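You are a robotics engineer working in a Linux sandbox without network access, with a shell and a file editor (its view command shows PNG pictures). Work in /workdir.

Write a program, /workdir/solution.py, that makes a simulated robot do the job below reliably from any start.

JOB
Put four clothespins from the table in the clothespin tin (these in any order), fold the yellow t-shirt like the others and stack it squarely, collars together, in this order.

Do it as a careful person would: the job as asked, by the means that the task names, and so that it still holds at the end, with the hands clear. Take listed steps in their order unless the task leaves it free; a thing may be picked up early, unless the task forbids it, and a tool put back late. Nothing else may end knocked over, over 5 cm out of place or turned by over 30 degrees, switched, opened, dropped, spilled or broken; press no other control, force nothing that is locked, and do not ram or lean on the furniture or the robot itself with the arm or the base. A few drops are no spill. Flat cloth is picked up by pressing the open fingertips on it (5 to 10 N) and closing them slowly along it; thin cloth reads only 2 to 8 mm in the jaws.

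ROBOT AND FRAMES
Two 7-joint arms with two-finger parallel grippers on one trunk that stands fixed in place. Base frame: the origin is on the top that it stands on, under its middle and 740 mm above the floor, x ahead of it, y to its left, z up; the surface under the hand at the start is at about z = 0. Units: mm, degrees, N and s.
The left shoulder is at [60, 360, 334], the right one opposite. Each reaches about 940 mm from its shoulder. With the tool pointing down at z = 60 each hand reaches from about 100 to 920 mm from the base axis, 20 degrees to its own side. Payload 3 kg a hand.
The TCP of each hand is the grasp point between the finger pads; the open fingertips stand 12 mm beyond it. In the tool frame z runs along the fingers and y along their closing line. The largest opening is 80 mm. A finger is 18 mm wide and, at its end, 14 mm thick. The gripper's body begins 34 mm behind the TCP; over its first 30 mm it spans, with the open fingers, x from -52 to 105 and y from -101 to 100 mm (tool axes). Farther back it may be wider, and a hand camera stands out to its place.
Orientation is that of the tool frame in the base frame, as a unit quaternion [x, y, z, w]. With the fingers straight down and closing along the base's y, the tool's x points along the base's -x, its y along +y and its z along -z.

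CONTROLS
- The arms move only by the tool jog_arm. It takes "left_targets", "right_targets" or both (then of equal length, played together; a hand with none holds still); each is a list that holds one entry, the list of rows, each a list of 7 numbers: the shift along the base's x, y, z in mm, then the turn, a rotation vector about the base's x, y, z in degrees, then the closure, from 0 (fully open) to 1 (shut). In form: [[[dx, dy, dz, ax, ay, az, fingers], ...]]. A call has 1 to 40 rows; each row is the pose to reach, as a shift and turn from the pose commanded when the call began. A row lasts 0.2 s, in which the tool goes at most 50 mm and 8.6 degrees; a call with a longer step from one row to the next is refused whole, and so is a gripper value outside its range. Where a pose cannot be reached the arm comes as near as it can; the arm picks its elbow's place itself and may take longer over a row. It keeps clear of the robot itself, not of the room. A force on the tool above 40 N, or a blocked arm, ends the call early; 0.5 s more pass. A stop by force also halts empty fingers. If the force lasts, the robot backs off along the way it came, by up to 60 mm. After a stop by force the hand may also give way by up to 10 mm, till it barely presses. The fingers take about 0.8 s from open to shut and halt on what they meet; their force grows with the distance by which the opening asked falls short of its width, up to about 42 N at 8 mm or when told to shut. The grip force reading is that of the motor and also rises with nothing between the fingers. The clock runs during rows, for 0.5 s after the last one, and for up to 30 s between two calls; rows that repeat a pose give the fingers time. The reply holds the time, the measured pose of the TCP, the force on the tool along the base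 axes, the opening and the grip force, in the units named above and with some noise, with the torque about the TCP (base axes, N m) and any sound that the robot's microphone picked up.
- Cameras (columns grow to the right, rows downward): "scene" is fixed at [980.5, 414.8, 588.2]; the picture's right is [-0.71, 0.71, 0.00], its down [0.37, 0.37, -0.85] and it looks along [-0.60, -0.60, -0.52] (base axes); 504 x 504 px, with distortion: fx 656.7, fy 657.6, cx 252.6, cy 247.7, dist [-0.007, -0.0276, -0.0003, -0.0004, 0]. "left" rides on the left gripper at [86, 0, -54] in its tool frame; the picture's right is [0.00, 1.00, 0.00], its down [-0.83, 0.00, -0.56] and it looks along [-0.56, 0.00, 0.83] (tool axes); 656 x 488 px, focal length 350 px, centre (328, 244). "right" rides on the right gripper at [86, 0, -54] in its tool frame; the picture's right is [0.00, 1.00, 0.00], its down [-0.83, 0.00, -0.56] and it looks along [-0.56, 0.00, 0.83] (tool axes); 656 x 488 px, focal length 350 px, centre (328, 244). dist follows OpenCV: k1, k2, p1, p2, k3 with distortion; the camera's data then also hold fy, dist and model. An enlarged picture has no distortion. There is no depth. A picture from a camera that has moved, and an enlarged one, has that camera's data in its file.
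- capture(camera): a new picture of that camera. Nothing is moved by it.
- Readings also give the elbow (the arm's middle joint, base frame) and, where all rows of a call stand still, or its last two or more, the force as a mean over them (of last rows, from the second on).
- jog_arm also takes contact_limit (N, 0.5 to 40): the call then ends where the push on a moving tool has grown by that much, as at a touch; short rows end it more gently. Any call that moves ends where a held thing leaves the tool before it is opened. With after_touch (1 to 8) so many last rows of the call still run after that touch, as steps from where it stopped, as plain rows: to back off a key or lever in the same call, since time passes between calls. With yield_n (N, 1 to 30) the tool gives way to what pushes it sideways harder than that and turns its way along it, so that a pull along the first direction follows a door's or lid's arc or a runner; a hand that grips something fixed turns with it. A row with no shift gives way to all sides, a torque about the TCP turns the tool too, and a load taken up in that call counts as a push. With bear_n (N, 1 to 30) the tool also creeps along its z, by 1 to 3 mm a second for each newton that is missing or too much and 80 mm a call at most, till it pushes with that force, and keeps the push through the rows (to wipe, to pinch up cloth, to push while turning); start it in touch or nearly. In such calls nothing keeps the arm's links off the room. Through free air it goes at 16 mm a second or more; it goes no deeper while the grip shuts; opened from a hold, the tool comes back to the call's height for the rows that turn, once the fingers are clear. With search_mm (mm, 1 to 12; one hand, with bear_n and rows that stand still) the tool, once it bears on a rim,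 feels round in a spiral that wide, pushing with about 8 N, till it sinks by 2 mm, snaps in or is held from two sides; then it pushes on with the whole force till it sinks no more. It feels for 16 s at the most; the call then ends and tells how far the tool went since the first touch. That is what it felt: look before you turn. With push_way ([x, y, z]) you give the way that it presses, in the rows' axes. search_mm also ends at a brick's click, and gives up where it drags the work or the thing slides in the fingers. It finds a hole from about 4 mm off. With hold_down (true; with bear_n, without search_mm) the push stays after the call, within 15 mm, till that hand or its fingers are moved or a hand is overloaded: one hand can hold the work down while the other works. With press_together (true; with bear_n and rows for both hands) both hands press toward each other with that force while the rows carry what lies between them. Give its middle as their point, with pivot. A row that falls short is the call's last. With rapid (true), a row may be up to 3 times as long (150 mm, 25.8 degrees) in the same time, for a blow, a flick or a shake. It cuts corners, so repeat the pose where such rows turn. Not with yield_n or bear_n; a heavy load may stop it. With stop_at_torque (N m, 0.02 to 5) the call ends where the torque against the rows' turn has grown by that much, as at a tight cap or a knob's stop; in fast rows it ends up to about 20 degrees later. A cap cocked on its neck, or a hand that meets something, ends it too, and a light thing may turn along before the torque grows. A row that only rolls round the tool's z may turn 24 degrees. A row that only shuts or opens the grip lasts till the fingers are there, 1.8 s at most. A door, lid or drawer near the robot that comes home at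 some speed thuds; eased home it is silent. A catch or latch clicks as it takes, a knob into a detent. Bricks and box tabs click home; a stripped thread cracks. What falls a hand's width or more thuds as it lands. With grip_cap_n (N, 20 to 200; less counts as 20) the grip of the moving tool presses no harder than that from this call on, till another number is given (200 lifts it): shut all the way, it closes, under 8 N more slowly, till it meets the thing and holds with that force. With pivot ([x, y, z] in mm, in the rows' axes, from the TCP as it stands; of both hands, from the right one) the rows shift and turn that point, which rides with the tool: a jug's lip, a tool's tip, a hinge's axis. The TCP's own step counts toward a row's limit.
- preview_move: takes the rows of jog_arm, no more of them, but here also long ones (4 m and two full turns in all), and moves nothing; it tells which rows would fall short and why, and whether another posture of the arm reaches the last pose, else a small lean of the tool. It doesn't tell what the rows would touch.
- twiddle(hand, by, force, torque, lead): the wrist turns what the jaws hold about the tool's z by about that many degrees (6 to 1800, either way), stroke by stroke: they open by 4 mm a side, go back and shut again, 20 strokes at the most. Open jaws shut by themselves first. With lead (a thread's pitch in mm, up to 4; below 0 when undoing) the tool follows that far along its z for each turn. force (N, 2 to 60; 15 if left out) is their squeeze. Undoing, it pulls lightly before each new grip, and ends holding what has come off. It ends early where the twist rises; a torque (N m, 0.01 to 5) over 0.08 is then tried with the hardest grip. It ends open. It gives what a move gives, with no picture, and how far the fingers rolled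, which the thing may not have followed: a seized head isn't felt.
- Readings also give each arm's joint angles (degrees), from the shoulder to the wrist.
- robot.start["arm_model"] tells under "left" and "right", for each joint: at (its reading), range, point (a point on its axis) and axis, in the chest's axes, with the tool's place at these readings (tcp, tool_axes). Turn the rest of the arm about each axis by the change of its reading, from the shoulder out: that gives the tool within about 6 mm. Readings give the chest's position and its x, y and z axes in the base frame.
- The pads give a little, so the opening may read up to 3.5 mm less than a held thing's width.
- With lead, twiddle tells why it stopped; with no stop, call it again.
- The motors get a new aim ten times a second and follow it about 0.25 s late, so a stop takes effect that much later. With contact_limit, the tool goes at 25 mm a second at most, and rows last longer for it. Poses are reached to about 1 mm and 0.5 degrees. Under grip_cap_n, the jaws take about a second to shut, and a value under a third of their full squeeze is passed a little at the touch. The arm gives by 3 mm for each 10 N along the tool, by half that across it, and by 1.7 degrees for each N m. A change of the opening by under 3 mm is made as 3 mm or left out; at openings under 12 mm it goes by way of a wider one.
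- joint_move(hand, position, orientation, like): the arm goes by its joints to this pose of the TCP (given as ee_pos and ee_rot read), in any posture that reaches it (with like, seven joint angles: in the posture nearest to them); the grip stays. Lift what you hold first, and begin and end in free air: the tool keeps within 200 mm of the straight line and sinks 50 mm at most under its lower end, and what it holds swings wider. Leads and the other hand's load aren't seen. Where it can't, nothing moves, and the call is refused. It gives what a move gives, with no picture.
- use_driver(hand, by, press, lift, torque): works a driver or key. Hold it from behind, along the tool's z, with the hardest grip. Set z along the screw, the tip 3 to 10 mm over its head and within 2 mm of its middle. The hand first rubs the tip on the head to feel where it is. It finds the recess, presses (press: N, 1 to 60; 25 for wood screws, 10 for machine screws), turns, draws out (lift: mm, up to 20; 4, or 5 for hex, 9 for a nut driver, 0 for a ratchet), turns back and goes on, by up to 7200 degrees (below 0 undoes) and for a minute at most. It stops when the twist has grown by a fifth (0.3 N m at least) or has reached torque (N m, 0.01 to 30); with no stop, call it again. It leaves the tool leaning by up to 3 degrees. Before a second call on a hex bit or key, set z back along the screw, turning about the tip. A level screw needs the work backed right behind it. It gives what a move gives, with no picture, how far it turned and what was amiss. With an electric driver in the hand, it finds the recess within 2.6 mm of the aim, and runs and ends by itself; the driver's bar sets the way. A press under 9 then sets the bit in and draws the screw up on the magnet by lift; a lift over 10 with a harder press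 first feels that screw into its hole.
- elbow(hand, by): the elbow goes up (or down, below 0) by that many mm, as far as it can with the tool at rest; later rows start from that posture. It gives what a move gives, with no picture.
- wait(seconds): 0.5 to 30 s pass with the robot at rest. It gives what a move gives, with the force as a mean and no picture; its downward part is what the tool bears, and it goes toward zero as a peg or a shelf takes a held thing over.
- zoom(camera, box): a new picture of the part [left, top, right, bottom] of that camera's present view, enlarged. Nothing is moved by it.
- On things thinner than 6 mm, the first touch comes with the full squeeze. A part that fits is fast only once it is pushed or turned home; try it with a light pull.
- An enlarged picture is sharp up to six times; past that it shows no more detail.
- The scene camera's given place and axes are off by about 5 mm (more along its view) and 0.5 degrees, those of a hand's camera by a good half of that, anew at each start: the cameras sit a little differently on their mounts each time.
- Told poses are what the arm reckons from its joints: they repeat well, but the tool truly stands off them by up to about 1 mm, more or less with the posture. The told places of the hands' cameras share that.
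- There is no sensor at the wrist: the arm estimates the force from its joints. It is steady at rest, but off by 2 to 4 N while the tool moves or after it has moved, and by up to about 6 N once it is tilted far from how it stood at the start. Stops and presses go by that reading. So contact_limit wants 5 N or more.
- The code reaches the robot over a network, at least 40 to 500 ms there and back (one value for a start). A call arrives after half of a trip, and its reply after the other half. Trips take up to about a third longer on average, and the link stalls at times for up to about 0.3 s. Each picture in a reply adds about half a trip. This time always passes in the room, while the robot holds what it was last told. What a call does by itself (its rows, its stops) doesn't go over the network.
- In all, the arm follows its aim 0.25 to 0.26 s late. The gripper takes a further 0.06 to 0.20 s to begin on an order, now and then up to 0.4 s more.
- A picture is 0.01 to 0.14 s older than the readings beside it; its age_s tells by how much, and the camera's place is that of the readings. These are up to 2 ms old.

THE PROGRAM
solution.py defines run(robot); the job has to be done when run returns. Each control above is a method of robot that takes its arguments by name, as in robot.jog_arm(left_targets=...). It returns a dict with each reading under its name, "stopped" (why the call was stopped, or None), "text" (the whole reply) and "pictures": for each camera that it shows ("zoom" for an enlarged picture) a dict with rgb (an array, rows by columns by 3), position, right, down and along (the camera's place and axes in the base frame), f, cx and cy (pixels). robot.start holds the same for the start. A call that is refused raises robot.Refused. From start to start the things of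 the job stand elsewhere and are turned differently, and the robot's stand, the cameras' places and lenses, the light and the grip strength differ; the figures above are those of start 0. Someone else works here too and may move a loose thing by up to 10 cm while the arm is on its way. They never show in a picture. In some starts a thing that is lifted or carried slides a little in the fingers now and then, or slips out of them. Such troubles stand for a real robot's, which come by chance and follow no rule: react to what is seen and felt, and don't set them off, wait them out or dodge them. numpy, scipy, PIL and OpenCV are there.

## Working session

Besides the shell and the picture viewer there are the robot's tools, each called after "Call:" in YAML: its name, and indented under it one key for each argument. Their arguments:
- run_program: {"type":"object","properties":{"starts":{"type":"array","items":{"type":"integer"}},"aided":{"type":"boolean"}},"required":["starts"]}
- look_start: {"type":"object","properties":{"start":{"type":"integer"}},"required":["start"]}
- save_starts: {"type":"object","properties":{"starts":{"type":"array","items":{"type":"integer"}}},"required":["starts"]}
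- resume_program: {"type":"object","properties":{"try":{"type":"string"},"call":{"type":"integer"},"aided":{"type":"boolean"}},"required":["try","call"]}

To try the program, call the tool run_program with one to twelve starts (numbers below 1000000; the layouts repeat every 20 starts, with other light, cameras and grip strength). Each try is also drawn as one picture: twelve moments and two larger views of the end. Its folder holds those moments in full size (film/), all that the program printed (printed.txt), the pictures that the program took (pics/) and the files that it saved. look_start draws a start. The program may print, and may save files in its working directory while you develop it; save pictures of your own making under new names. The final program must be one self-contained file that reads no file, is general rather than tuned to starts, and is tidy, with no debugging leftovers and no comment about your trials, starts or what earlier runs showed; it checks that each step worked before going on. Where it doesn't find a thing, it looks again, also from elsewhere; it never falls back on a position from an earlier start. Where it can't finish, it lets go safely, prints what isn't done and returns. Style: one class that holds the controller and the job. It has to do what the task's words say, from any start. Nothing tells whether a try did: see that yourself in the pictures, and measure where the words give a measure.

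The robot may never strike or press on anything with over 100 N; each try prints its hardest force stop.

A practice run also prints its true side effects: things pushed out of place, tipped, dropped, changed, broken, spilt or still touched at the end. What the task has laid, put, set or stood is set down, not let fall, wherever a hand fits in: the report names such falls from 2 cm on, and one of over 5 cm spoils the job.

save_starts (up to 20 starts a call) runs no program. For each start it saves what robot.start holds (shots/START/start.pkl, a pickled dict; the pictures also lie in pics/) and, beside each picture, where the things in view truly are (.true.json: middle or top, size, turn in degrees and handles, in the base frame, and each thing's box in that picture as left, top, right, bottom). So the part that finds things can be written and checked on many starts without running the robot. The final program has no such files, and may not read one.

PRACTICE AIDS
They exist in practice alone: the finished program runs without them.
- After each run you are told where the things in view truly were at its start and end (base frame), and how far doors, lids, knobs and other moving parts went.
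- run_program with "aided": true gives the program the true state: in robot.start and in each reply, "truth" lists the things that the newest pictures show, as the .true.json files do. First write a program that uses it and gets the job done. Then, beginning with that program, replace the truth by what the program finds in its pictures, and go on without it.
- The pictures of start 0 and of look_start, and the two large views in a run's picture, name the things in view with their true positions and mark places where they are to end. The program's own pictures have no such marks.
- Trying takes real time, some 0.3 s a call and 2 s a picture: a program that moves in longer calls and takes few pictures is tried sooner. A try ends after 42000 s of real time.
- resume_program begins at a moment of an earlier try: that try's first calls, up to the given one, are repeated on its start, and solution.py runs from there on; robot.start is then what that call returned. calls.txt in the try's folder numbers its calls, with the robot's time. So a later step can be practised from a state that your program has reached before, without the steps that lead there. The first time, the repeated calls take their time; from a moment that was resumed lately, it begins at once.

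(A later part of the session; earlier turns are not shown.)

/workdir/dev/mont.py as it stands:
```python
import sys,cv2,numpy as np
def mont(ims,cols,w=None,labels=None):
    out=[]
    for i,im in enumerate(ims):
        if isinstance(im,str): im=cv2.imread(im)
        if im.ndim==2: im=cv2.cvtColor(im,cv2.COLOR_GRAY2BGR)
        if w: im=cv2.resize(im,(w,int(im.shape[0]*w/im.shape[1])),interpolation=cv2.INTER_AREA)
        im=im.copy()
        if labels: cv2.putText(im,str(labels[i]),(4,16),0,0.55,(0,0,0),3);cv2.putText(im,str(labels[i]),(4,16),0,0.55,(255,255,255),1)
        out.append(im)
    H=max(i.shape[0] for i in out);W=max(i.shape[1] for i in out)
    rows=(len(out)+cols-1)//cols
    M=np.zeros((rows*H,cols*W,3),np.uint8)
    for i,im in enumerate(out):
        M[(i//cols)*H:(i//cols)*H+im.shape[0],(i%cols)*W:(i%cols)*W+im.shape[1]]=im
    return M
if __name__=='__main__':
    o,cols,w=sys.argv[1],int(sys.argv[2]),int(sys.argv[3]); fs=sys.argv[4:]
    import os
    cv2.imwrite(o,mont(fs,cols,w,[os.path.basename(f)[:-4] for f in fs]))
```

```bash
cd /workdir; cat dev/job.py
```

```text
"""Put the clothespins in their tin, then fold the yellow t-shirt and stack it on the pile.

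Lengths are in mm and angles in degrees, in the base frame.  A hand's yaw is the heading from
its camera to its fingers; the fingers close across that heading.
"""
import cv2
import numpy as np
from scipy.spatial.transform import Rotation

SIDE = {'left': 1, 'right': -1}
SHOULDER = np.array([60.0, 360.0, 333.0])
CAMERA = np.array([86.0, 0.0, -54.0])
FINGER_ROW = 330                        # below this row a hand camera shows the fingers
TIP = 12                                # height of the TCP when the fingertips touch the table
TABLE = (130, 724, -404, 714)           # the part of the table top to work on: x and y limits
PIN = (106, 16)
TIN = (150, 85)
TIN_HEIGHT = 50
TIN_PARK = np.array([345.0, -350.0])
PILE = (229, 189)
PILE_HEIGHT = 42


class Housework:
    """The controller of both arms and the job they do."""

    def __init__(self, robot):
        self.robot = robot
        self.now = robot.start
        self.aim = {hand: dict(at=self.place(hand), yaw=0.0, pitch=None, opening=80.0)
                    for hand in SIDE}
        self.camera_shift = {hand: self.finger_offset(robot.start['pictures'][hand])
                             for hand in SIDE}
        self.tin = None
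        self.tin_home = None
        self.pile = None

    # ------------------------------------------------------------------ geometry

    @staticmethod
    def way(heading):
        """The unit vector in the table's plane with this heading."""
        return np.array([np.cos(np.radians(heading)), np.sin(np.radians(heading))])

    @staticmethod
    def heading(vector):
        return np.degrees(np.arctan2(vector[1], vector[0]))

    @staticmethod
    def nearest(angle, to, period=180):
        """The angle, give or take whole periods, that lies nearest to another."""
        return to + (angle - to + period / 2) % period - period / 2

    @staticmethod
    def upright(yaw, pitch=0):
        """Fingers down; a positive pitch swings them toward the camera's side."""
        return Rotation.from_euler('ZY', [yaw, pitch + 180], degrees=True)

    def orientation(self, hand, at, yaw, pitch):
        """The tool's orientation; with no pitch given it leans as little as its reach needs."""
        if pitch is not None:
            return self.upright(yaw, pitch)
        out = np.array(at[:2]) - SHOULDER[:2] * (1, SIDE[hand])
        leans = np.radians(sorted(range(-50, 70), key=abs))
        wrist_out = np.linalg.norm(out) - 207 * np.sin(leans) - 88 * np.cos(leans)
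        wrist_up = at[2] + 207 * np.cos(leans) - 88 * np.sin(leans) - SHOULDER[2]
        span = np.hypot(wrist_out, wrist_up)
        lean = leans[np.argmax((wrist_out > 170) & (span > 215) & (span < 675))]
        axis = np.array([out[1], -out[0], 0]) / np.linalg.norm(out)
        return Rotation.from_rotvec(axis * lean) * self.upright(yaw)

    # ------------------------------------------------------------------ moving

    def place(self, hand):
        return np.array(self.now[hand + '_ee_pos'], float)

    def turn(self, hand):
        return Rotation.from_quat(self.now[hand + '_ee_rot'])

    def width(self, hand):
        return self.now[hand + '_grip_width']

    def jog(self, rows, **options):
        """Play rows for one hand or both; tells whether the call ran to its end."""
        targets = {hand + '_targets': [np.asarray(r, float).tolist()] for hand, r in rows.items()}
        self.now = self.robot.jog_arm(**targets, **options)
        return not self.now['stopped']

    def move(self, *legs, step=46, **options):
        """Go through legs, each {hand: changes to its aim}; tells whether no touch ended it.

        Only a move with a contact limit may be stopped.  Any other stop, and falling short
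        of the goal, is an error.
        """
        hands = [hand for hand in SIDE if any(hand in leg for leg in legs)]
        track = {hand: [(self.place(hand), self.turn(hand), self.aim[hand]['opening'])]
                 for hand in hands}
        for leg in legs:
            spans = {}
            for hand in hands:
                aim = self.aim[hand]
                at, turn, opening = track[hand][-1]
                if hand in leg:
                    aim.update(leg[hand])
                if {'at', 'yaw', 'pitch'} & set(leg.get(hand, ())):
                    goal = self.orientation(hand, aim['at'], aim['yaw'], aim['pitch'])
                    spans[hand] = (aim['at'] - at, (goal * turn.inv()).as_rotvec(),
                                   aim['opening'] - opening)
                else:
                    spans[hand] = (np.zeros(3), np.zeros(3), aim['opening'] - opening)
            count = int(max(max(np.linalg.norm(shift) / step, np.degrees(np.linalg.norm(spin)) / 8.3)
                            for shift, spin, _ in spans.values())) + 1
            for hand, (shift, spin, widen) in spans.items():
                at, turn, opening = track[hand][-1]
                track[hand] += [(at + shift * t, Rotation.from_rotvec(spin * t) * turn,
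                                 opening + widen * t) for t in np.arange(1, count + 1) / count]
        for first in range(0, len(track[hands[0]]) - 1, 40):
            rows = {}
            for hand in hands:
                (start, facing, _), *poses = track[hand][first:first + 41]
                rows[hand] = [[*(at - start), *(turn * facing.inv()).as_rotvec(degrees=True),
                               np.clip(1 - opening / 80, 0, 1)] for at, turn, opening in poses]
            if not self.jog(rows, **options):
                for hand in hands:
                    self.aim[hand]['at'] = self.place(hand)
                if 'contact_limit' in options:
                    return False
                raise RuntimeError('a move was stopped: %s' % self.now['stopped'])
        for hand in hands:
            if np.linalg.norm(self.place(hand) - track[hand][-1][0]) > 20:
                raise RuntimeError('the %s hand fell short of its goal' % hand)
        return True

    def above(self, hand, height, **changes):
        """An aim straight over the hand's present one."""
        return dict(at=(*self.aim[hand]['at'][:2], height), **changes)

    def camera_at(self, at, pitch=30):
        """An aim that puts the hand's camera at a place; at pitch 30 it looks straight down."""
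        return dict(at=at - self.upright(0, pitch).apply(CAMERA), yaw=0, pitch=pitch)

    @staticmethod
    def aside(hand, yaw=60):
        """An aim out of the other hand's way and out of its view."""
        return dict(at=(390, 390 * SIDE[hand], 290), yaw=-yaw * SIDE[hand], pitch=None)

    def raise_elbows(self):
        """Bring back an elbow that has swung out of its arm's upright plane."""
        for hand in SIDE:
            shoulder = SHOULDER * (1, SIDE[hand], 1)
            wrist = self.place(hand) - self.turn(hand).apply([0, 0, 207]) - shoulder
            across = self.way(self.heading(wrist) + 90)
            if abs((self.now[hand + '_elbow'] - shoulder)[:2] @ across) > 130:
                self.now = self.robot.elbow(hand=hand, by=200)

    # ------------------------------------------------------------------ seeing

    @staticmethod
    def finger_offset(picture):
        """How far the camera sits off the fingers' middle, from their mirror line."""
        grey = np.log(cv2.GaussianBlur(picture['rgb'], (0, 0), 1.2).mean(2) + 10)
        edges = np.clip(cv2.Sobel(grey, -1, 1, 0)[345:430], -0.5, 0.5)
        shifts = np.arange(-40, 41)
        likeness = [-(edges * np.roll(edges[:, ::-1], shift, 1)).sum() for shift in shifts]
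        return (shifts[np.argmax(likeness)] - 1) / 2 * 105 / picture['f']

    def look(self, hand):
        picture = dict(self.robot.capture(camera=hand)['pictures'][hand])
        picture['position'] = picture['position'] - picture['right'] * self.camera_shift[hand]
        return picture

    @staticmethod
    def from_above(picture, height, area=TABLE, cell=2):
        """The picture on a level plane: log colours, which cells it shows, and their places."""
        grid = np.stack(np.meshgrid(np.arange(area[0], area[1], cell),
                                    np.arange(area[2], area[3], cell), indexing='ij'), -1)
        rays = np.dstack([grid, np.full(grid.shape[:2], height)]) - picture['position']
        depth = np.maximum(rays @ picture['along'], 1)
        column = (picture['cx'] + picture['f'] * (rays @ picture['right']) / depth).astype('f4')
        row = (picture['cy'] + picture['f'] * (rays @ picture['down']) / depth).astype('f4')
        seen = (column > 1) & (column < picture['rgb'].shape[1] - 2) & (row > 1) & (row < FINGER_ROW)
        rgb = cv2.remap(cv2.GaussianBlur(picture['rgb'], (0, 0), 0.7), column, row, cv2.INTER_LINEAR)
        seen &= (grid[..., 0] < TABLE[1] + 12) & (grid[..., 1] > TABLE[2] - 8)
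        return np.log(rgb.astype('f4') + 6), seen, grid.astype(float)

    @staticmethod
    def tints(colours, seen):
        """How much redder and how much less blue than the table's wood each cell is."""
        red, warm = colours[..., 0] - colours[..., 1], colours[..., 1] - colours[..., 2]
        wood = seen & (red > 0.08) & (red < 0.55) & (warm - red < 0.25)
        if not wood.any():
            return red - 0.25, warm - 0.3
        return red - np.median(red[wood]), warm - np.median(warm[wood])

    def find_boxes(self, field, grid, size, rim, headings):
        """Rate each cell as the middle of a rectangle that is set inside its rim and clear outside."""
        cell = grid[1, 0, 0] - grid[0, 0, 0]
        reach = int((np.hypot(*size) / 2 + rim + 6) / cell)
        offsets = np.dstack(np.mgrid[-reach:reach + 1, -reach:reach + 1]) * cell
        scores = []
        for heading in headings:
            outside = np.maximum(abs(offsets @ self.way(heading)) - size[0] / 2,
                                 abs(offsets @ self.way(heading + 90)) - size[1] / 2)
            inner, outer = (np.clip((rim / 2 - abs(outside - middle)) / cell + 0.5, 0, 1)
                            for middle in (-rim / 2, rim / 2 + 1))
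            kernel = (inner / inner.sum() - outer / outer.sum()).astype('f4')
            scores.append(cv2.filter2D(field.astype('f4'), -1, kernel,
                                       borderType=cv2.BORDER_CONSTANT))
        return np.max(scores, 0), np.asarray(headings)[np.argmax(scores, 0)]

    def find_box(self, field, grid, size, rim, least):
        """The middle and heading of the best such rectangle, or None if it rates too low."""
        headings = np.arange(0, 180, 4.0)
        for _ in range(2):
            score, heading = self.find_boxes(field, grid, size, rim, headings)
            best = np.unravel_index(score.argmax(), score.shape)
            headings = heading[best] + np.arange(-3, 4.0)
        return (grid[best], heading[best]) if score[best] > least else None

    def within(self, grid, box, size, margin):
        """Which places lie in a rectangle, given by its middle and heading, or near it."""
        offsets = grid - box[0]
        return ((abs(offsets @ self.way(box[1])) < size[0] / 2 + margin)
                & (abs(offsets @ self.way(box[1] + 90)) < size[1] / 2 + margin))

    @staticmethod
    def around(middle, reach):
        return middle[0] - reach, middle[0] + reach, middle[1] - reach, middle[1] + reach

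    def find_tin(self, picture, area=(200, 730, -420, 200)):
        colours, seen, grid = self.from_above(picture, TIN_HEIGHT, area)
        red, _ = self.tints(colours, seen)
        return self.find_box(np.clip((red - 0.15) / 0.2, 0, 1) * seen, grid, TIN, 6, 0.42)

    def find_pins(self, picture, area=TABLE, cell=2, headings=np.arange(0, 180, 4.0)):
        """The middle and heading of each clothespin that lies on the table outside the tin."""
        colours, seen, grid = self.from_above(picture, PIN[1] / 2, area, cell)
        levels = np.uint8(colours * 45)
        levels[~seen] = np.median(levels[seen], 0)
        lift = colours - cv2.medianBlur(levels, 80 // cell + 1) / 45
        light = lift[..., 1] + lift[..., 2]
        pale = np.clip(2 * np.minimum(light, 3 * (light - 2 * lift[..., 0])), 0, 1) * seen
        score, heading = self.find_boxes(pale, grid, PIN, 8, headings)
        score[self.within(grid, self.tin, TIN, 5)] = 0
        pins = []
        while score.max() > 0.5:
            best = np.unravel_index(score.argmax(), score.shape)
            pins.append((grid[best], heading[best]))
            score[self.within(grid, pins[-1], (160, 0), 14)] = 0
        return pins

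    def find_pile(self, picture):
        """The top shirt's middle and the heading of its collar."""
        colours, seen, grid = self.from_above(picture, PILE_HEIGHT - 4, (200, 740, 150, 730))
        blue = (colours[..., 2] - colours[..., 0] > 0.2) & seen
        pile = self.find_box(blue, grid, PILE, 16, 0.5)
        if pile is None:
            return None
        shade = colours[..., 2]
        lines = abs(cv2.GaussianBlur(shade, (0, 0), 1) - cv2.GaussianBlur(shade, (0, 0), 3))
        ends = (pile[1], pile[1] + 180)
        marks = [lines[self.within(grid, (pile[0] + 68 * self.way(end), end), (50, 110), 0)].mean()
                 for end in ends]
        return pile[0], ends[np.argmax(marks)]

    def find_shirt(self, picture, height=5):
        """The places that the yellow shirt covers, and those of its red print."""
        colours, seen, grid = self.from_above(picture, height, (130, 780, -420, 714))
        red, warm = self.tints(colours, seen)
        yellow = (warm - red > 0.22) & (warm > 0.12) & (red > -0.4) & (colours[..., 0] > 3.3)
        ink = (red > 0.25) & ~self.within(grid, self.tin, TIN, 45)
        mask = cv2.morphologyEx(np.uint8((yellow | ink) & seen), cv2.MORPH_CLOSE, np.ones((3, 3)))
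        mask = cv2.morphologyEx(mask, cv2.MORPH_OPEN, np.ones((3, 3)))
        outlines = cv2.findContours(mask, cv2.RETR_EXTERNAL, cv2.CHAIN_APPROX_NONE)[0]
        mask[:] = 0
        if outlines:
            cv2.drawContours(mask, [max(outlines, key=cv2.contourArea)], 0, 1, cv2.FILLED)
        if mask.sum() < 1500:
            raise RuntimeError('the yellow shirt is not in view')
        return grid[mask > 0], grid[(mask > 0) & ink]

    # ------------------------------------------------------------------ clothespins

    def survey_pins(self, at=(500, -150, 440)):
        """Look down with the right hand; finds the tin anew and gives the loose pins."""
        self.move({'right': self.camera_at(at, 24), 'left': self.aside('left')})
        picture = self.look('right')
        tin = self.find_tin(picture)
        if tin is None:
            return None
        self.tin = tin
        return self.find_pins(picture)

    def room_beside(self, pin, others):
        """The distance from a pin's middle to the nearest other pin."""
        along = np.linspace(-0.5, 0.5, 12)[:, None] * PIN[0]
        return min([np.linalg.norm(middle + along * self.way(heading) - pin[0], axis=1).min()
                    for middle, heading in others] + [100])

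    def take_pin(self, pin):
        """Pick up a pin after a close look at it; tells whether it is in the fingers."""
        yaw = self.nearest(pin[1], 45)
        self.move({'right': dict(at=(*pin[0], 105), yaw=yaw, pitch=0, opening=30)})
        found = self.find_pins(self.look('right'), self.around(pin[0], 90), 1,
                               yaw + np.arange(-10, 11, 2.0))
        found = [near for near in found if np.linalg.norm(near[0] - pin[0]) < 22]
        if not found:
            return False
        middle, yaw = found[0]
        self.move({'right': dict(at=(*middle, 60), yaw=yaw)}, {'right': dict(at=(*middle, 34))})
        self.move({'right': self.above('right', TIP + 4)}, contact_limit=8)
        if self.place('right')[2] < TIP + 9:
            self.move({'right': dict(opening=0)}, grip_cap_n=200)
        held = self.aim['right']['opening'] == 0 and 10 < self.width('right') < 21
        if not held:
            self.move({'right': dict(opening=30)}, {'right': self.above('right', 90)})
        return held

    def put_pin(self, lane):
        """Set the held pin down along the tin, in the lane to one side of its middle."""
        def over_lane(height):
            yaw = self.nearest(self.tin[1], 60)
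            middle = self.tin[0] + lane * 9.5 * self.way(yaw + 90)
            return {'right': dict(at=(*middle, height), yaw=yaw, pitch=0)}

        self.move({'right': self.above('right', 90)}, over_lane(95))
        tin = self.find_tin(self.look('right'), self.around(self.tin[0], 120))
        if tin is None or np.linalg.norm(tin[0] - self.tin[0]) > 10:
            if self.survey_pins() is None:
                raise RuntimeError('the tin is not in view')
            self.move(over_lane(130))
        self.move(over_lane(70))
        self.move(over_lane(24), contact_limit=6)
        if self.place('right')[2] > 64 or self.width('right') < 10:
            raise RuntimeError('the pin did not go into the tin')
        self.move({'right': dict(opening=24)}, {'right': self.above('right', 100)})

    def fill_tin(self):
        """Put the pins in the tin, until a look from above shows none outside it."""
        views = [(500, -150, 440), (560, -60, 520), (460, -240, 520)]
        pins, placed, misses = [], 0, 0
        for _ in range(16):
            try:
                if not pins:
                    pins = self.survey_pins(views[misses % len(views)])
                    if not pins:
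                        misses += 1
                        if pins is not None and (placed >= 4 or misses > len(views)):
                            return placed >= 4
                        continue
                rooms = [self.room_beside(pin, pins[:i] + pins[i + 1:]) for i, pin in enumerate(pins)]
                if self.take_pin(pins.pop(int(np.argmax(rooms)))):
                    self.put_pin(1 if placed % 2 else -1)
                    placed += 1
                else:
                    pins = []
            except (RuntimeError, self.robot.Refused) as trouble:
                print('Clothespins:', trouble)
                self.let_go()
                pins = []
        return False

    def slide_tin(self, middle, heading):
        """Slide the tin by its long wall to a place and heading, and check that it is there."""
        for _ in range(4):
            if np.linalg.norm(self.tin[0] - middle) < 14:
                if abs(self.nearest(self.tin[1], heading) - heading) < 10:
                    return True
            goal = self.nearest(heading, 45)
            yaw = self.nearest(self.tin[1], goal)

            def by_wall(at, yaw, height=47, **changes):
                wall = at + (TIN[1] / 2 - 2) * self.way(yaw + 90) + 20 * self.way(yaw)
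                return {'right': dict(at=(*wall, height), yaw=yaw, pitch=0, **changes)}

            def inland(at):
                return np.array([at[0], max(at[1], TABLE[2] + 105)])

            self.move(by_wall(self.tin[0], yaw, 110, opening=26), by_wall(self.tin[0], yaw, 68))
            if self.move(by_wall(self.tin[0], yaw), contact_limit=8):
                self.move({'right': dict(opening=0)})
                self.move(by_wall(inland(self.tin[0]), yaw), by_wall(inland(middle), goal),
                          by_wall(middle, goal), {'right': dict(opening=24)}, step=30)
            self.move({'right': self.above('right', 110)},
                      {'right': self.camera_at((max(middle[0], 400), middle[1] + 40, 330), 24)})
            tin = self.find_tin(self.look('right'))
            if tin is not None:
                self.tin = tin
            elif self.survey_pins() is None:
                break
        return False

    # ------------------------------------------------------------------ handling cloth

    def overview(self):
        """Clear the hands away and look down on the whole table."""
        self.move({'left': self.camera_at((480, 70, 590), 24), 'right': self.aside('right')})
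        self.raise_elbows()
        return self.look('left')

    def tip(self, cloth, heading, inset=20):
        """A spot just inside the cloth's farthest point along a heading, and the way inward."""
        reach = cloth @ self.way(heading)
        ends = cloth[reach > reach.max() - 3]
        end = ends[np.linalg.norm(ends - ends.mean(0), axis=1).argmin()]
        inward = self.heading(cloth[np.linalg.norm(cloth - end, axis=1) < 45].mean(0) - end)
        return end + inset * self.way(inward), inward

    def pinch(self, spots, height=0, opening=36):
        """Pinch up cloth at {hand: (place, yaw)}; tells whether every hand holds some."""
        self.move({hand: dict(at=(*at, height + 85), yaw=yaw, pitch=0, opening=opening)
                   for hand, (at, yaw) in spots.items()},
                  {hand: dict(at=(*at, height + TIP + 8)) for hand, (at, _) in spots.items()})
        gaps = [opening, *np.linspace(opening, 12, 5)[1:], 0]
        rows = [[0.2 * (i % 2), 0, 0, 0, 0, 0, 1 - gap / 80] for i, gap in enumerate(gaps)]
        self.jog({hand: rows for hand in spots}, bear_n=7)
        for hand in spots:
            self.aim[hand].update(at=self.place(hand), opening=0)
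        return all(self.width(hand) > 0.3 for hand in spots)

    def release(self, *hands):
        """The legs that open the fingers and lift them off the cloth."""
        return ({hand: dict(opening=40) for hand in hands},
                {hand: self.above(hand, self.aim[hand]['at'][2] + 85) for hand in hands})

    def let_go(self):
        """Set down whatever the hands hold, on the table, and lift them clear."""
        for hand in SIDE:
            self.aim[hand].update(at=self.place(hand), pitch=None)
        holding = [hand for hand in SIDE if self.aim[hand]['opening'] == 0 or self.width(hand) < 18]
        if holding:
            shift = min(0, 620 - max(self.place(hand)[0] for hand in holding))
            self.move({hand: dict(at=self.place(hand) + (shift, 0, 0), opening=0) for hand in holding})
            self.move({hand: self.above(hand, min(self.place(hand)[2], 80)) for hand in holding})
            self.move({hand: self.above(hand, TIP + 10) for hand in holding}, contact_limit=8)
            self.move({hand: dict(opening=30) for hand in holding})
        self.move({hand: self.above(hand, max(self.place(hand)[2], 130)) for hand in SIDE})

    def lay_strip(self, hand, other):
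        """Hang the shirt from one hand and lay it out across the table, the other hand looking."""
        side = SIDE[hand]
        self.move({hand: self.above(hand, 200, pitch=None), other: self.aside(other, 90)},
                  {hand: dict(at=(560, -side * 245, 530), yaw=-side * 90)},
                  {hand: dict(at=(560, side * 20, 275))},
                  {hand: dict(at=(560, side * 285, 26)),
                   other: dict(at=(560, -side * 235, 300), yaw=side * 90, pitch=0)})
        return self.find_shirt(self.look(other))[0]

    def hold_longest(self, cloth):
        """Take the lowest point in turns, until the hands hold the shirt's far-apart ends."""
        hand, other = 'left', 'right'
        middle = cloth.mean(0)
        self.move({hand: dict(at=(*middle, 170), yaw=0, pitch=0, opening=50)},
                  {hand: dict(at=(*middle, 75))}, {hand: dict(opening=0)})
        if self.width(hand) < 0.5:
            self.move({hand: dict(opening=40)})
            if not self.pinch({hand: (self.tip(cloth, 90)[0], -90)}):
                return False
        for turn in range(4):
            cloth = self.lay_strip(hand, other)
            spot, _ = self.tip(cloth, 90 * SIDE[other])
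            if not self.pinch({other: (spot, -90 * SIDE[other])}):
                return False
            length = np.linalg.norm(self.place(hand) - self.place(other))
            if turn and length > 450 - 20 * turn:
                return True
            self.move(*self.release(hand))
            hand, other = other, hand
        return False

    def pair(self, x, height, span):
        """An aim for both hands, side by side across the middle of the free table."""
        return {hand: dict(at=(x, self.middle + side * span / 2, height), yaw=-90 * side, pitch=None)
                for hand, side in SIDE.items()}

    def lay(self, hang, way, longest):
        """Lift what both hands hold, pull it taut and lay it out, away from the robot or toward it."""
        span = np.linalg.norm(self.place('left') - self.place('right'))
        lift = {hand: self.above(hand, 130, pitch=None) for hand in SIDE}
        self.move(lift, self.pair(450, hang, span))
        if longest > span + 10:
            if not self.move(self.pair(450, hang, longest), contact_limit=5):
                span = np.linalg.norm(self.place('left') - self.place('right')) - 15
            else:
                span = longest
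        if way > 0:
            path = [(180, hang + 40), (290, hang - 40), (620, 70), (690, 22)]
        else:
            path = [(770, hang + 40), (765, hang - 80), (380, 70), (705 - hang, 22)]
        self.move(*(self.pair(x, height, span) for x, height in path))
        self.move(*self.release(*SIDE))

    def pinch_pair(self, first, second):
        """Pinch two spots, each given with its way inward, with the hand that is on its side."""
        spots = sorted((first, second), key=lambda spot: -spot[0][1])
        return self.pinch({hand: (at, np.clip(self.nearest(inward, -90 * side, 360) + 90 * side,
                                              -45, 45) - 90 * side)
                           for (hand, side), (at, inward) in zip(SIDE.items(), spots)})

    def carry_over(self, goals, rise):
        """Take held cloth along an arc to {hand: place} and let it go there."""
        starts = {hand: self.place(hand) for hand in goals}
        self.move(*({hand: dict(at=starts[hand] + (goal - starts[hand]) * (1 - np.cos(t)) / 2
                                + (0, 0, rise * np.sin(t))) for hand, goal in goals.items()}
                    for t in np.linspace(0, np.pi, 9)[1:]), step=36)
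        self.move(*self.release(*goals))

    def run(self):
        raise NotImplementedError


def run(robot):
    Housework(robot).run()
```

```bash
cd /workdir; cat dev/tail.py dev/exp1.py dev/runfake.py
```

```text
# ======================= development tail =======================
import time, sys
np.set_printoptions(precision=0, suppress=True, linewidth=220)


class Logged:
    def __init__(s, r, quiet=False):
        s.r = r; s.start = r.start; s.Refused = r.Refused; s.n = 0; s.truth = None; s.quiet = quiet; s.t0 = time.time()

    def __getattr__(s, name):
        def call(**kw):
            t = time.time(); out = getattr(s.r, name)(**kw); s.n += 1
            f = sys._getframe(1); who = []
            while f and len(who) < 2:
                if f.f_code.co_name not in ('jog', 'move', 'look', 'call'): who.append(f.f_code.co_name)
                f = f.f_back
            line = f"#{s.n} {who[0]} {name} real{time.time()-t:.0f} "
            for o in out.get('truth', []):
                if o['name'] == 'yellow t-shirt':
                    s.truth = o
                    if name == 'capture': line += f"own {np.array(o['own_corners']).astype(int).tolist()} neck {o['neck']} open {o['lies_open']} " + str({k: v for k, v in o.items() if k not in ('own_corners', 'neck', 'lies_open', 'name', 'box')})
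            if 'clock' in out:
                hs = [h for h in SIDE if h + '_targets' in kw or kw.get('hand') == h]
                line += f"t={out['clock']} " + (f"{len(kw[hs[0]+'_targets'][0])}r " if name == 'jog_arm' else '') + str({k: v for k, v in kw.items() if 'targets' not in k} or '')
                for h in hs: line += f" {h[0].upper()}{np.array(out[h+'_ee_pos'])} w{out[h+'_grip_width']} F{np.array(out[h+'_wrist_force'])} j{np.array(out[h+'_joint angles'])}"
                line += ' ' + str(out['stopped'] or '') + ' ' + ' | '.join(l for l in out['text'].split('\n') if l and not l.startswith(('left_', 'right_', 'clock', 'chest', 'left joints', 'right joints')))[:260]
            if not s.quiet: print(line, flush=True)
            return out
        return call


class Exp(Housework):
    def see(self, tag):
        picture = self.overview()
        cloth, ink = self.find_shirt(picture)
        print(f'== {tag}: area {len(cloth)*4/1e3:.0f}k ink {len(ink)*4} x {cloth[:,0].min()}..{cloth[:,0].max()} y {cloth[:,1].min()}..{cloth[:,1].max()}', flush=True)
        self.picture = picture
        return cloth, ink

    def edge(self, cloth, y, way, inset=20):
        band = cloth[abs(cloth[:, 1] - y) < 8]
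        return np.array([way * ((band[:, 0] * way).max() - inset), y])

    def open_up(self):
        for attempt in range(3):
            try:
                cloth, _ = self.see('heap')
                if not self.hold_longest(cloth):
                    self.let_go(); continue
                span = np.linalg.norm(self.place('left') - self.place('right'))
                self.lay(330, 1, span + 40)
                for k in range(3):
                    cloth, ink = self.see('laid')
                    if len(cloth) * 4 > 105e3: return cloth, ink
                    if k == 2: break
                    third = self.tip(cloth, 180)
                    ends = [self.tip(cloth, 70), self.tip(cloth, -70)]
                    keep = max(ends, key=lambda e: abs(e[0][1] - third[0][1]))
                    if not self.pinch_pair(third, keep): self.let_go(); break
                    self.lay(370, 1, 490)
            except RuntimeError as e:
                print('TROUBLE', e); self.let_go()
        raise SystemExit

    def fold(self, cloth, way):
        """way: +1 collar far"""
        s = cloth[:, 0] * way
        hem = np.percentile(s, 1); top = s.max()
        xs = np.arange(hem + 40, hem + 230, 10); E = np.array([[f(cloth[abs(s - x) < 3, 1]) for f in (np.min, np.max)] for x in xs])
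        k, m = np.polyfit(xs * way, E.mean(1), 1); half = np.median(E[:, 1] - E[:, 0]) / 2
        head = self.heading(np.array([1, k]) * way); a = self.way(head); b = self.way(head + 90) * way
        o = np.array([hem * way, k * hem * way + m]); L = np.c_[(cloth - o) @ a, (cloth - o) @ b]
        L0 = np.median([L[abs(L[:, 1] - u) < 4, 0].min() for u in range(-120, 121, 20)]); o = o + a * L0; L[:, 0] -= L0
        length = L[:, 0].max(); print('frame', o, head, 'half', half, 'length', length)
        W = 180; yaw = self.nearest(head, 0)
        for side, own, opp in ((1, 'left', 'right'), (-1, 'right', 'left')):
            uh = (L[abs(L[:, 0] - 25) < 5, 1] * side).max() - 16
            vs = length - 85; us = min((L[abs(L[:, 0] - vs) < 5, 1] * side).max() - 18, 215)
            pts = {opp if way > 0 else own: (22, uh), own if way > 0 else opp: (vs, us)}
            print('side', side, pts)
            if not self.pinch({h: (o + a * v + b * side * u, yaw) for h, (v, u) in pts.items()}): print('MISSED')
            self.carry_over({h: np.r_[o + a * v + b * side * (W - u), 28] for h, (v, u) in pts.items()}, 50)
            cloth, _ = self.see('side'); L = np.c_[(cloth - o) @ a, (cloth - o) @ b]
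        vs = {s_: L[abs(L[:, 1] - 72 * s_) < 6, 0].max() - 20 for s_ in (1, -1)}
        if not self.pinch({h: (o + a * vs[s_] + b * 78 * s_, yaw - 90 * s_) for h, s_ in SIDE.items()}, 6): print('MISSED')
        self.carry_over({h: np.r_[o + a * (length - vs[s_] - 5) + b * 78 * s_, 42] for h, s_ in SIDE.items()}, 135)
        cloth, _ = self.see('half'); self.robot.zoom(camera='left', box=[170, 20, 490, 330])
        return head

    def stack(self, head):
        cloth, _ = self.find_shirt(self.picture, 22); self.pile = self.find_pile(self.picture) or self.pile
        a = self.way(head); b = self.way(head + 90); u = cloth @ a; v = cloth @ b
        mid = np.median(v); end = u[abs(v - mid) < 30].max(); length = end - u.min()
        print('packet', length, np.ptp(v), 'pile', self.pile)
        goal = self.nearest(self.pile[1] + 180, 0, 360); yaw = self.nearest(head, -90, 360)
        if not self.pinch({'left': (a * (end - 24) + b * mid, yaw)}, 16, 44): print('MISSED')
        g = self.way(goal); final = self.pile[0] + g * (length / 2 - 24)
        p = self.place('left')
        self.move({'left': dict(at=(*(p[:2] - a * 40), 130))}, {'left': dict(at=(*(p[:2] - a * 150), 300), pitch=None)},
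                  {'left': dict(at=(430, 260, 310), yaw=(yaw + goal) / 2)}, {'left': dict(at=(*(final - g * 235), 300), yaw=goal, pitch=0)}, step=40)
        self.robot.capture(camera='left'); self.robot.capture(camera='scene')
        self.move({'left': dict(at=(*(final - g * 190), 225))}, {'left': dict(at=(*(final - g * 50), 110))}, {'left': dict(at=(*final, 72))}, step=30)
        self.move(*self.release('left'))
        self.move({'left': self.camera_at((self.pile[0][0] - 30, self.pile[0][1], 420), 26)})
        self.robot.capture(camera='left')

    def run(self, pins=True):
        if pins:
            print('filled', self.fill_tin()); self.tin_home = self.tin
            print('parked', self.slide_tin(TIN_PARK, 0), self.tin_home, self.tin)
        else:
            self.tin = (TIN_PARK, 0)
        self.middle = 10
        self.pile = self.find_pile(self.overview()); print('pile', self.pile)
        cloth, ink = self.open_up(); up = len(ink) * 4 > 600
        if not self.pinch_pair(self.tip(cloth, 140), self.tip(cloth, -140)): print('MISSED')
        self.lay(430, -1, 0)
        cloth, ink = self.see('hem lay'); self.robot.zoom(camera='left', box=[120, 0, 520, 340]); up = len(ink) * 4 > 600
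        body = cloth[cloth[:, 0] < cloth[:, 0].min() + 200]; mid = (np.percentile(body[:, 1], 2) + np.percentile(body[:, 1], 98)) / 2
        if not self.pinch({h: (self.edge(cloth, mid + 135 * s_, 1), -90 * s_) for h, s_ in SIDE.items()}): print('MISSED')
        way = -1 if up else 1
        self.lay(405, way, 0)
        cloth, ink = self.see('shoulder lay'); self.robot.zoom(camera='left', box=[120, 0, 520, 340])
        self.stack(self.fold(cloth, way))
        if pins:
            self.overview(); self.move({'left': self.aside('left')})
            print('back', self.slide_tin(*self.tin_home))


def run(robot):
    Exp(Logged(robot)).run()
import sys,io,contextlib,traceback,pickle;sys.path.insert(0,'/workdir/dev')
import cv2; cv2.setNumThreads(1)
from fake import *
from mont import mont
from multiprocessing import Pool
src=''.join(open(f'/workdir/dev/{f}.py').read() for f in ('job','tail',sys.argv[1]))
open('/tmp/fakesol.py','w').write(src); G={}; exec(compile(src,'/tmp/fakesol.py','exec'),G)
pins=len(sys.argv)>3
def job(seed):
    r=Fake(seed,pins=pins); o=io.StringIO()
    with contextlib.redirect_stdout(o):
        try: G['Exp'](G['Logged'](r)).run(pins)
        except BaseException: traceback.print_exc(file=o)
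    open(f'/tmp/fake{seed}.txt','w').write(o.getvalue()); pickle.dump((r.pics,r.c.x),open(f'/tmp/fake{seed}.pkl','wb'))
    print(f'--- {seed} t={r.t:.0f} cost {r.cost/60:.0f}min\n'+'\n'.join(l for l in o.getvalue().split('\n') if not l.startswith('#')),*[f'{n} {m}' for n,_,m in r.notes],sep='\n',flush=True)
    return [(f'{seed}:{n}',p[:360,:,::-1]) for n,p in r.pics]
with Pool(2) as p: R=sum(p.map(job,eval(sys.argv[2]),1),[])
cv2.imwrite('/tmp/a.png',mont([p for n,p in R],6,320,[n for n,p in R]))
```

```bash
cd /workdir; cat shots/0/pics/*left*.true.json | head -c 2500; echo; cut -c1-420 runs/006_start0/printed.txt | head -60
```

```text
{"time_s": 0.0, "things": [{"name": "clothespin", "centre": [655.0, -132.0, 8.0], "size": [106.0, 16.0, 16.0], "yaw": 17.0, "tilt": 0, "foot_top_z": [0.0, 16.0], "box": [38, 206, 110, 281]}, {"name": "clothespin", "centre": [638.0, -238.0, 8.0], "size": [106.0, 16.0, 16.0], "yaw": -6.0, "tilt": 0, "foot_top_z": [0.0, 16.0], "box": [0, 244, 10, 271]}, {"name": "clothespin", "centre": [636.0, -195.0, 8.0], "size": [106.0, 16.0, 16.0], "yaw": 4.0, "tilt": 0, "foot_top_z": [0.0, 16.0], "box": [0, 191, 49, 270]}, {"name": "clothespin", "centre": [468.0, -126.0, 8.0], "size": [106.0, 16.0, 16.0], "yaw": 98.0, "tilt": 0, "foot_top_z": [0.0, 16.0], "box": [0, 59, 62, 88]}, {"name": "yellow t-shirt", "centre": [491.0, 170.0, 34.0], "corners": [[595.0, 155.0, 2.0], [500.0, 271.0, 10.0], [397.0, 178.0, 61.0], [499.0, 68.0, 12.0]], "top_z": 112.0, "own_corners": [[499.0, 208.0, 2.0], [512.0, 151.0, 2.0], [503.0, 71.0, 1.0], [435.0, 207.0, 1.0]], "lies_open": 0.18, "neck": [492.0, 132.0, 54.0], "box": [213, 0, 423, 207]}, {"name": "clothespin tin", "centre": [392.0, -165.0, 25.0], "size": [150.0, 85.0, 50.0], "yaw": 89.0, "tilt": 0, "foot_top_z":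 [0.0, 50.0], "box": [0, 0, 18, 37]}, {"name": "folded blue t-shirt", "centre": [486.0, 478.0, 31.0], "size": [189.0, 229.0, 21.0], "yaw": 67.0, "tilt": 0, "foot_top_z": [21.0, 42.0], "box": [512, 0, 656, 224]}, {"name": "folded green t-shirt", "centre": [477.0, 474.0, 10.0], "size": [189.0, 229.0, 21.0], "yaw": 65.0, "tilt": 0, "foot_top_z": [-2.0, 22.0], "box": [501, 0, 632, 162]}]}
   model gap 262.0 slack -12.0
#1 11r t=36.1 real 60  l [490. 238. 521.] w80.0 F[0. 1. 1.] r [450. -20. 700.] w0.7 F[ 0.  1. -2.]
#2 look left own [[471, -13, 642], [549, -13, 461], [496, -49, 224], [441, 53, 336]] neck [364.0, 11.0, 223.0] open 0.12
   model gap 226.0 slack -12.0
#3 10r t=39.5 real 56  r [450. -20. 700.] w0.7 F[ 0.  0. -0.]
#4 look left own [[447, 3, 643], [454, 81, 461], [484, 24, 224], [377, -20, 337]] neck [410.0, -101.0, 224.0] open 0.12
az -92.04338304419376 [454.  81. 461.]
#5 6r t=42.1 real 42  l [454.  69. 472.] w63.5 F[ 1.  1. -0.]
#6 look left own [[450, 3, 643], [470, 77, 461], [491, 16, 225], [377, -8, 337]] neck [395.0, -94.0, 223.0] open 0.11
#7 1r t=44.3 real 34  l [454.  69. 472.] w2.5 F[ 1.  2. -0.]
#8 look left own [[447, 2, 643], [454, 79, 460], [492, 14, 225], [378, -9, 337]] neck [393.0, -94.0, 223.0] open 0.11
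w 244.58395286690418
   model gap 132.0 slack 0.0
#9 10r t=47.8 real 64  l [420. 262. 559.] w2.5 F[ 2. -0.  0.] r [420.  17. 560.] w0.7 F[1. 0. 1.]
#10 3r t=49.2 real 30  l [420. 268. 560.] w2.5 F[ 2. -3.  0.] r [420.  12. 561.] w0.7 F[ 2.  1. -0.]
dist 256.9 f 2.05 
#11 3r t=50.7 real 35  l [420. 274. 560.] w2.5 F[ 0. -2. -2.] r [420.   6. 560.] w0.7 F[1. 2. 1.]
dist 268.2 f 1.85 
#12 3r t=52.1 real 35  l [420. 280. 559.] w2.5 F[ 0. -2. -2.] r [419.  -0. 560.] w0.7 F[0. 5. 1.]
dist 280.0 f 3.3 
#13 look left own [[421, 74, 557], [419, 295, 554], [426, 284, 199], [466, 102, 220]] neck [454.0, 194.0, 147.0] open 0.14
#14 look scene own [[421, 74, 557], [419, 295, 554], [424, 286, 199], [466, 100, 220]] neck [454.0, 195.0, 147.0] open 0.14
#15 23r t=59.6 real 145  l [680. 278.  24.] w32.5 F[ 1. -1.  1.] r [681.   2.  25.] w31.7 F[0. 0. 1.]
   model gap 204.0 slack -23.0
#16 15r t=63.8 real 39  l [608. 144. 500.] w79.6 F[ 0. -1.  3.] r [ 449. -300.  349.] w79.8 F[ 1.  0. -0.]
   SHORT left 11 2 [27.2, 44.8, -31.7, 26.4, 32.5, 139.8, 15.8] left hand out of reach, approached as far as the arm can: row 15 (row 15: the arm is stretched; short by 12.0 mm and 3.0 degrees)
#17 look left own [[701, 141, 2], [681, 296, 5], [410, 263, 1], [455, 83, 1]] neck [364.0, 146.0, 4.0] open 0.62
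PV out 190 [74.] [np.float64(131.0), np.float64(131.0)] 3.1 every row is in reach
PV alongx 190 [-7.] [np.float64(170.0), np.float64(130.0)] 2.4 every row is in reach
PV out 150 [34.] [np.float64(134.0), np.float64(134.0)] 2.2 every row is in reach
PV alongx 150 [-34.] [np.float64(165.0), np.float64(133.0)] 3.4 right hand would fall short: row 1 (row 1: the arm would meet the other arm; short by 10.0 mm and 0.0 degrees; another posture of the arm reaches the last pose)
PV out 120 [4.] [np.float64(137.0), np.float64(137.0)] 2.1 left hand would fall short: row 1 (row 1: the arm would meet the other arm; short by 23.0 mm and 4.0 degrees; another posture of the arm reaches the last pose)
PV alongx 120 [-55.] [np.float64(161.0), np.float64(136.0)] 4.8 right hand would fall short: row 1 (row 1: the arm would meet the other arm; short by 30.0 mm and 0.0 degrees; another posture of the arm reaches the last pose)
PV alongx150 tilt [38.] [np.float64(144.0), np.float64(78.0)] 2.5 every row is in reach
PV alongx150 swap [12.] [np.float64(112.0), np.float64(151.0)] 3.7 left hand would fall short: row 1 (row 1: the arm would meet the other arm; short by 210.0 mm and 16.0 degrees; another posture of the arm reaches the last pose) right hand would fall short: row 1 (row 1: the arm would meet the other arm; short by 178.0 mm and 75.0 degrees; another posture of the arm reaches the last pose)
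PV yaw0 300 [84.] [np.float64(124.0), np.float64(124.0)] 1.4 every row is in reach
PV yaw0 260 [44.] [np.float64(126.0), np.float64(126.0)] 2.8 every row is in reach
PV yaw0 230 [14.] [np.float64(128.0), np.float64(128.0)] 3.2 every row is in reach
PV case1 [59.] [np.float64(186.0), np.float64(146.0)] 2.3 every row is in reach
PV park [284.] [np.float64(8.0)] 3.9 right hand would fall short: row 1 (row 1: the arm would meet the robot's body; short by 22.0 mm and 4.0 degrees; another posture of the arm reaches the last pose)
PV park0 [235.] [np.float64(8.0)] 2.3 right hand would fall short: row 1 (row 1: the arm would meet the robot's body; short by 22.0 mm and 0.0 degrees; another posture of the arm reaches the last pose)
PV park180 [235.] [np.float64(8.0)] 3.7 right hand would fall short: row 1 (row 1: joint 2, 7 at its end (1 is at the shoulder); short by 164.0 mm and 60.0 degrees; another posture of the arm reaches the last pose)
PV near [377.] [np.float64(-16.0)] 2.3 every row is in reach
PV near2 [426.] [np.float64(-42.0)] 3.1 every row is in reach
   model gap 101.0 slack -6.0
#18 20r t=77.2 real 49  l [356. 247.  37.] w36.0 F[-0. -1.  0.] r [400.  52.  20.] w35.8 F[ 0. -0.  1.]
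   SHORT left 25 0 [162.8, -15.3, -144.8, 169.8, 12.5, -6.7, -73.2] left hand out of reach, approached as far as the arm can: row 19 (row 19: the arm would meet the other arm; short by 18.0 mm and 0.0 degrees)
   SHORT right 8 0 [-73.3, -52.0, 126.5, 123.9, 79.6, 44.6, -105.2] left hand out of reach, approached as far as the arm can: row 19 (row 19: the arm would meet the other arm; short by 18.0 mm and 0.0 degrees)
#19 4r t=80.2 real 84  l [356. 247.  37.] w2.4 F[-0. -1.  0.] r [400.  51.  21.] w2.6 F[1. 0. 2.]
    [25.2, 29.2] 
#20 look left own [[693, 129, 2], [678, 297, 5], [410, 263, 1], [454, 81, 1]] neck [364.0, 146.0, 4.0] open 0.62
#21 12r t=82.2 real 50  l [378. 247.  78.] w2.4 F[-1.  0. -2.] r [429.  51.  85.] w2.6 F[ 0.  1. -0.]
   SHORT left 424 13 [135.7, -5.6, -115.5, 168.2, 21.7, 5.3, -79.1] left hand out of reach, approached as far as the arm can: row 2 (row 2: the arm would meet the other arm; short by 18.0 mm and 0.0 degrees)
Traceback (most recent call last):
  File "solution.py", line 63, in run
    c.path([dict(left=(np.r_[p+[60,0],150],),right=(np.r_[q+[60,0],150],)),dict(left=([420,240,500],pose(-90,-8)),right=([420,40,500],pose(90,-8)))])
```

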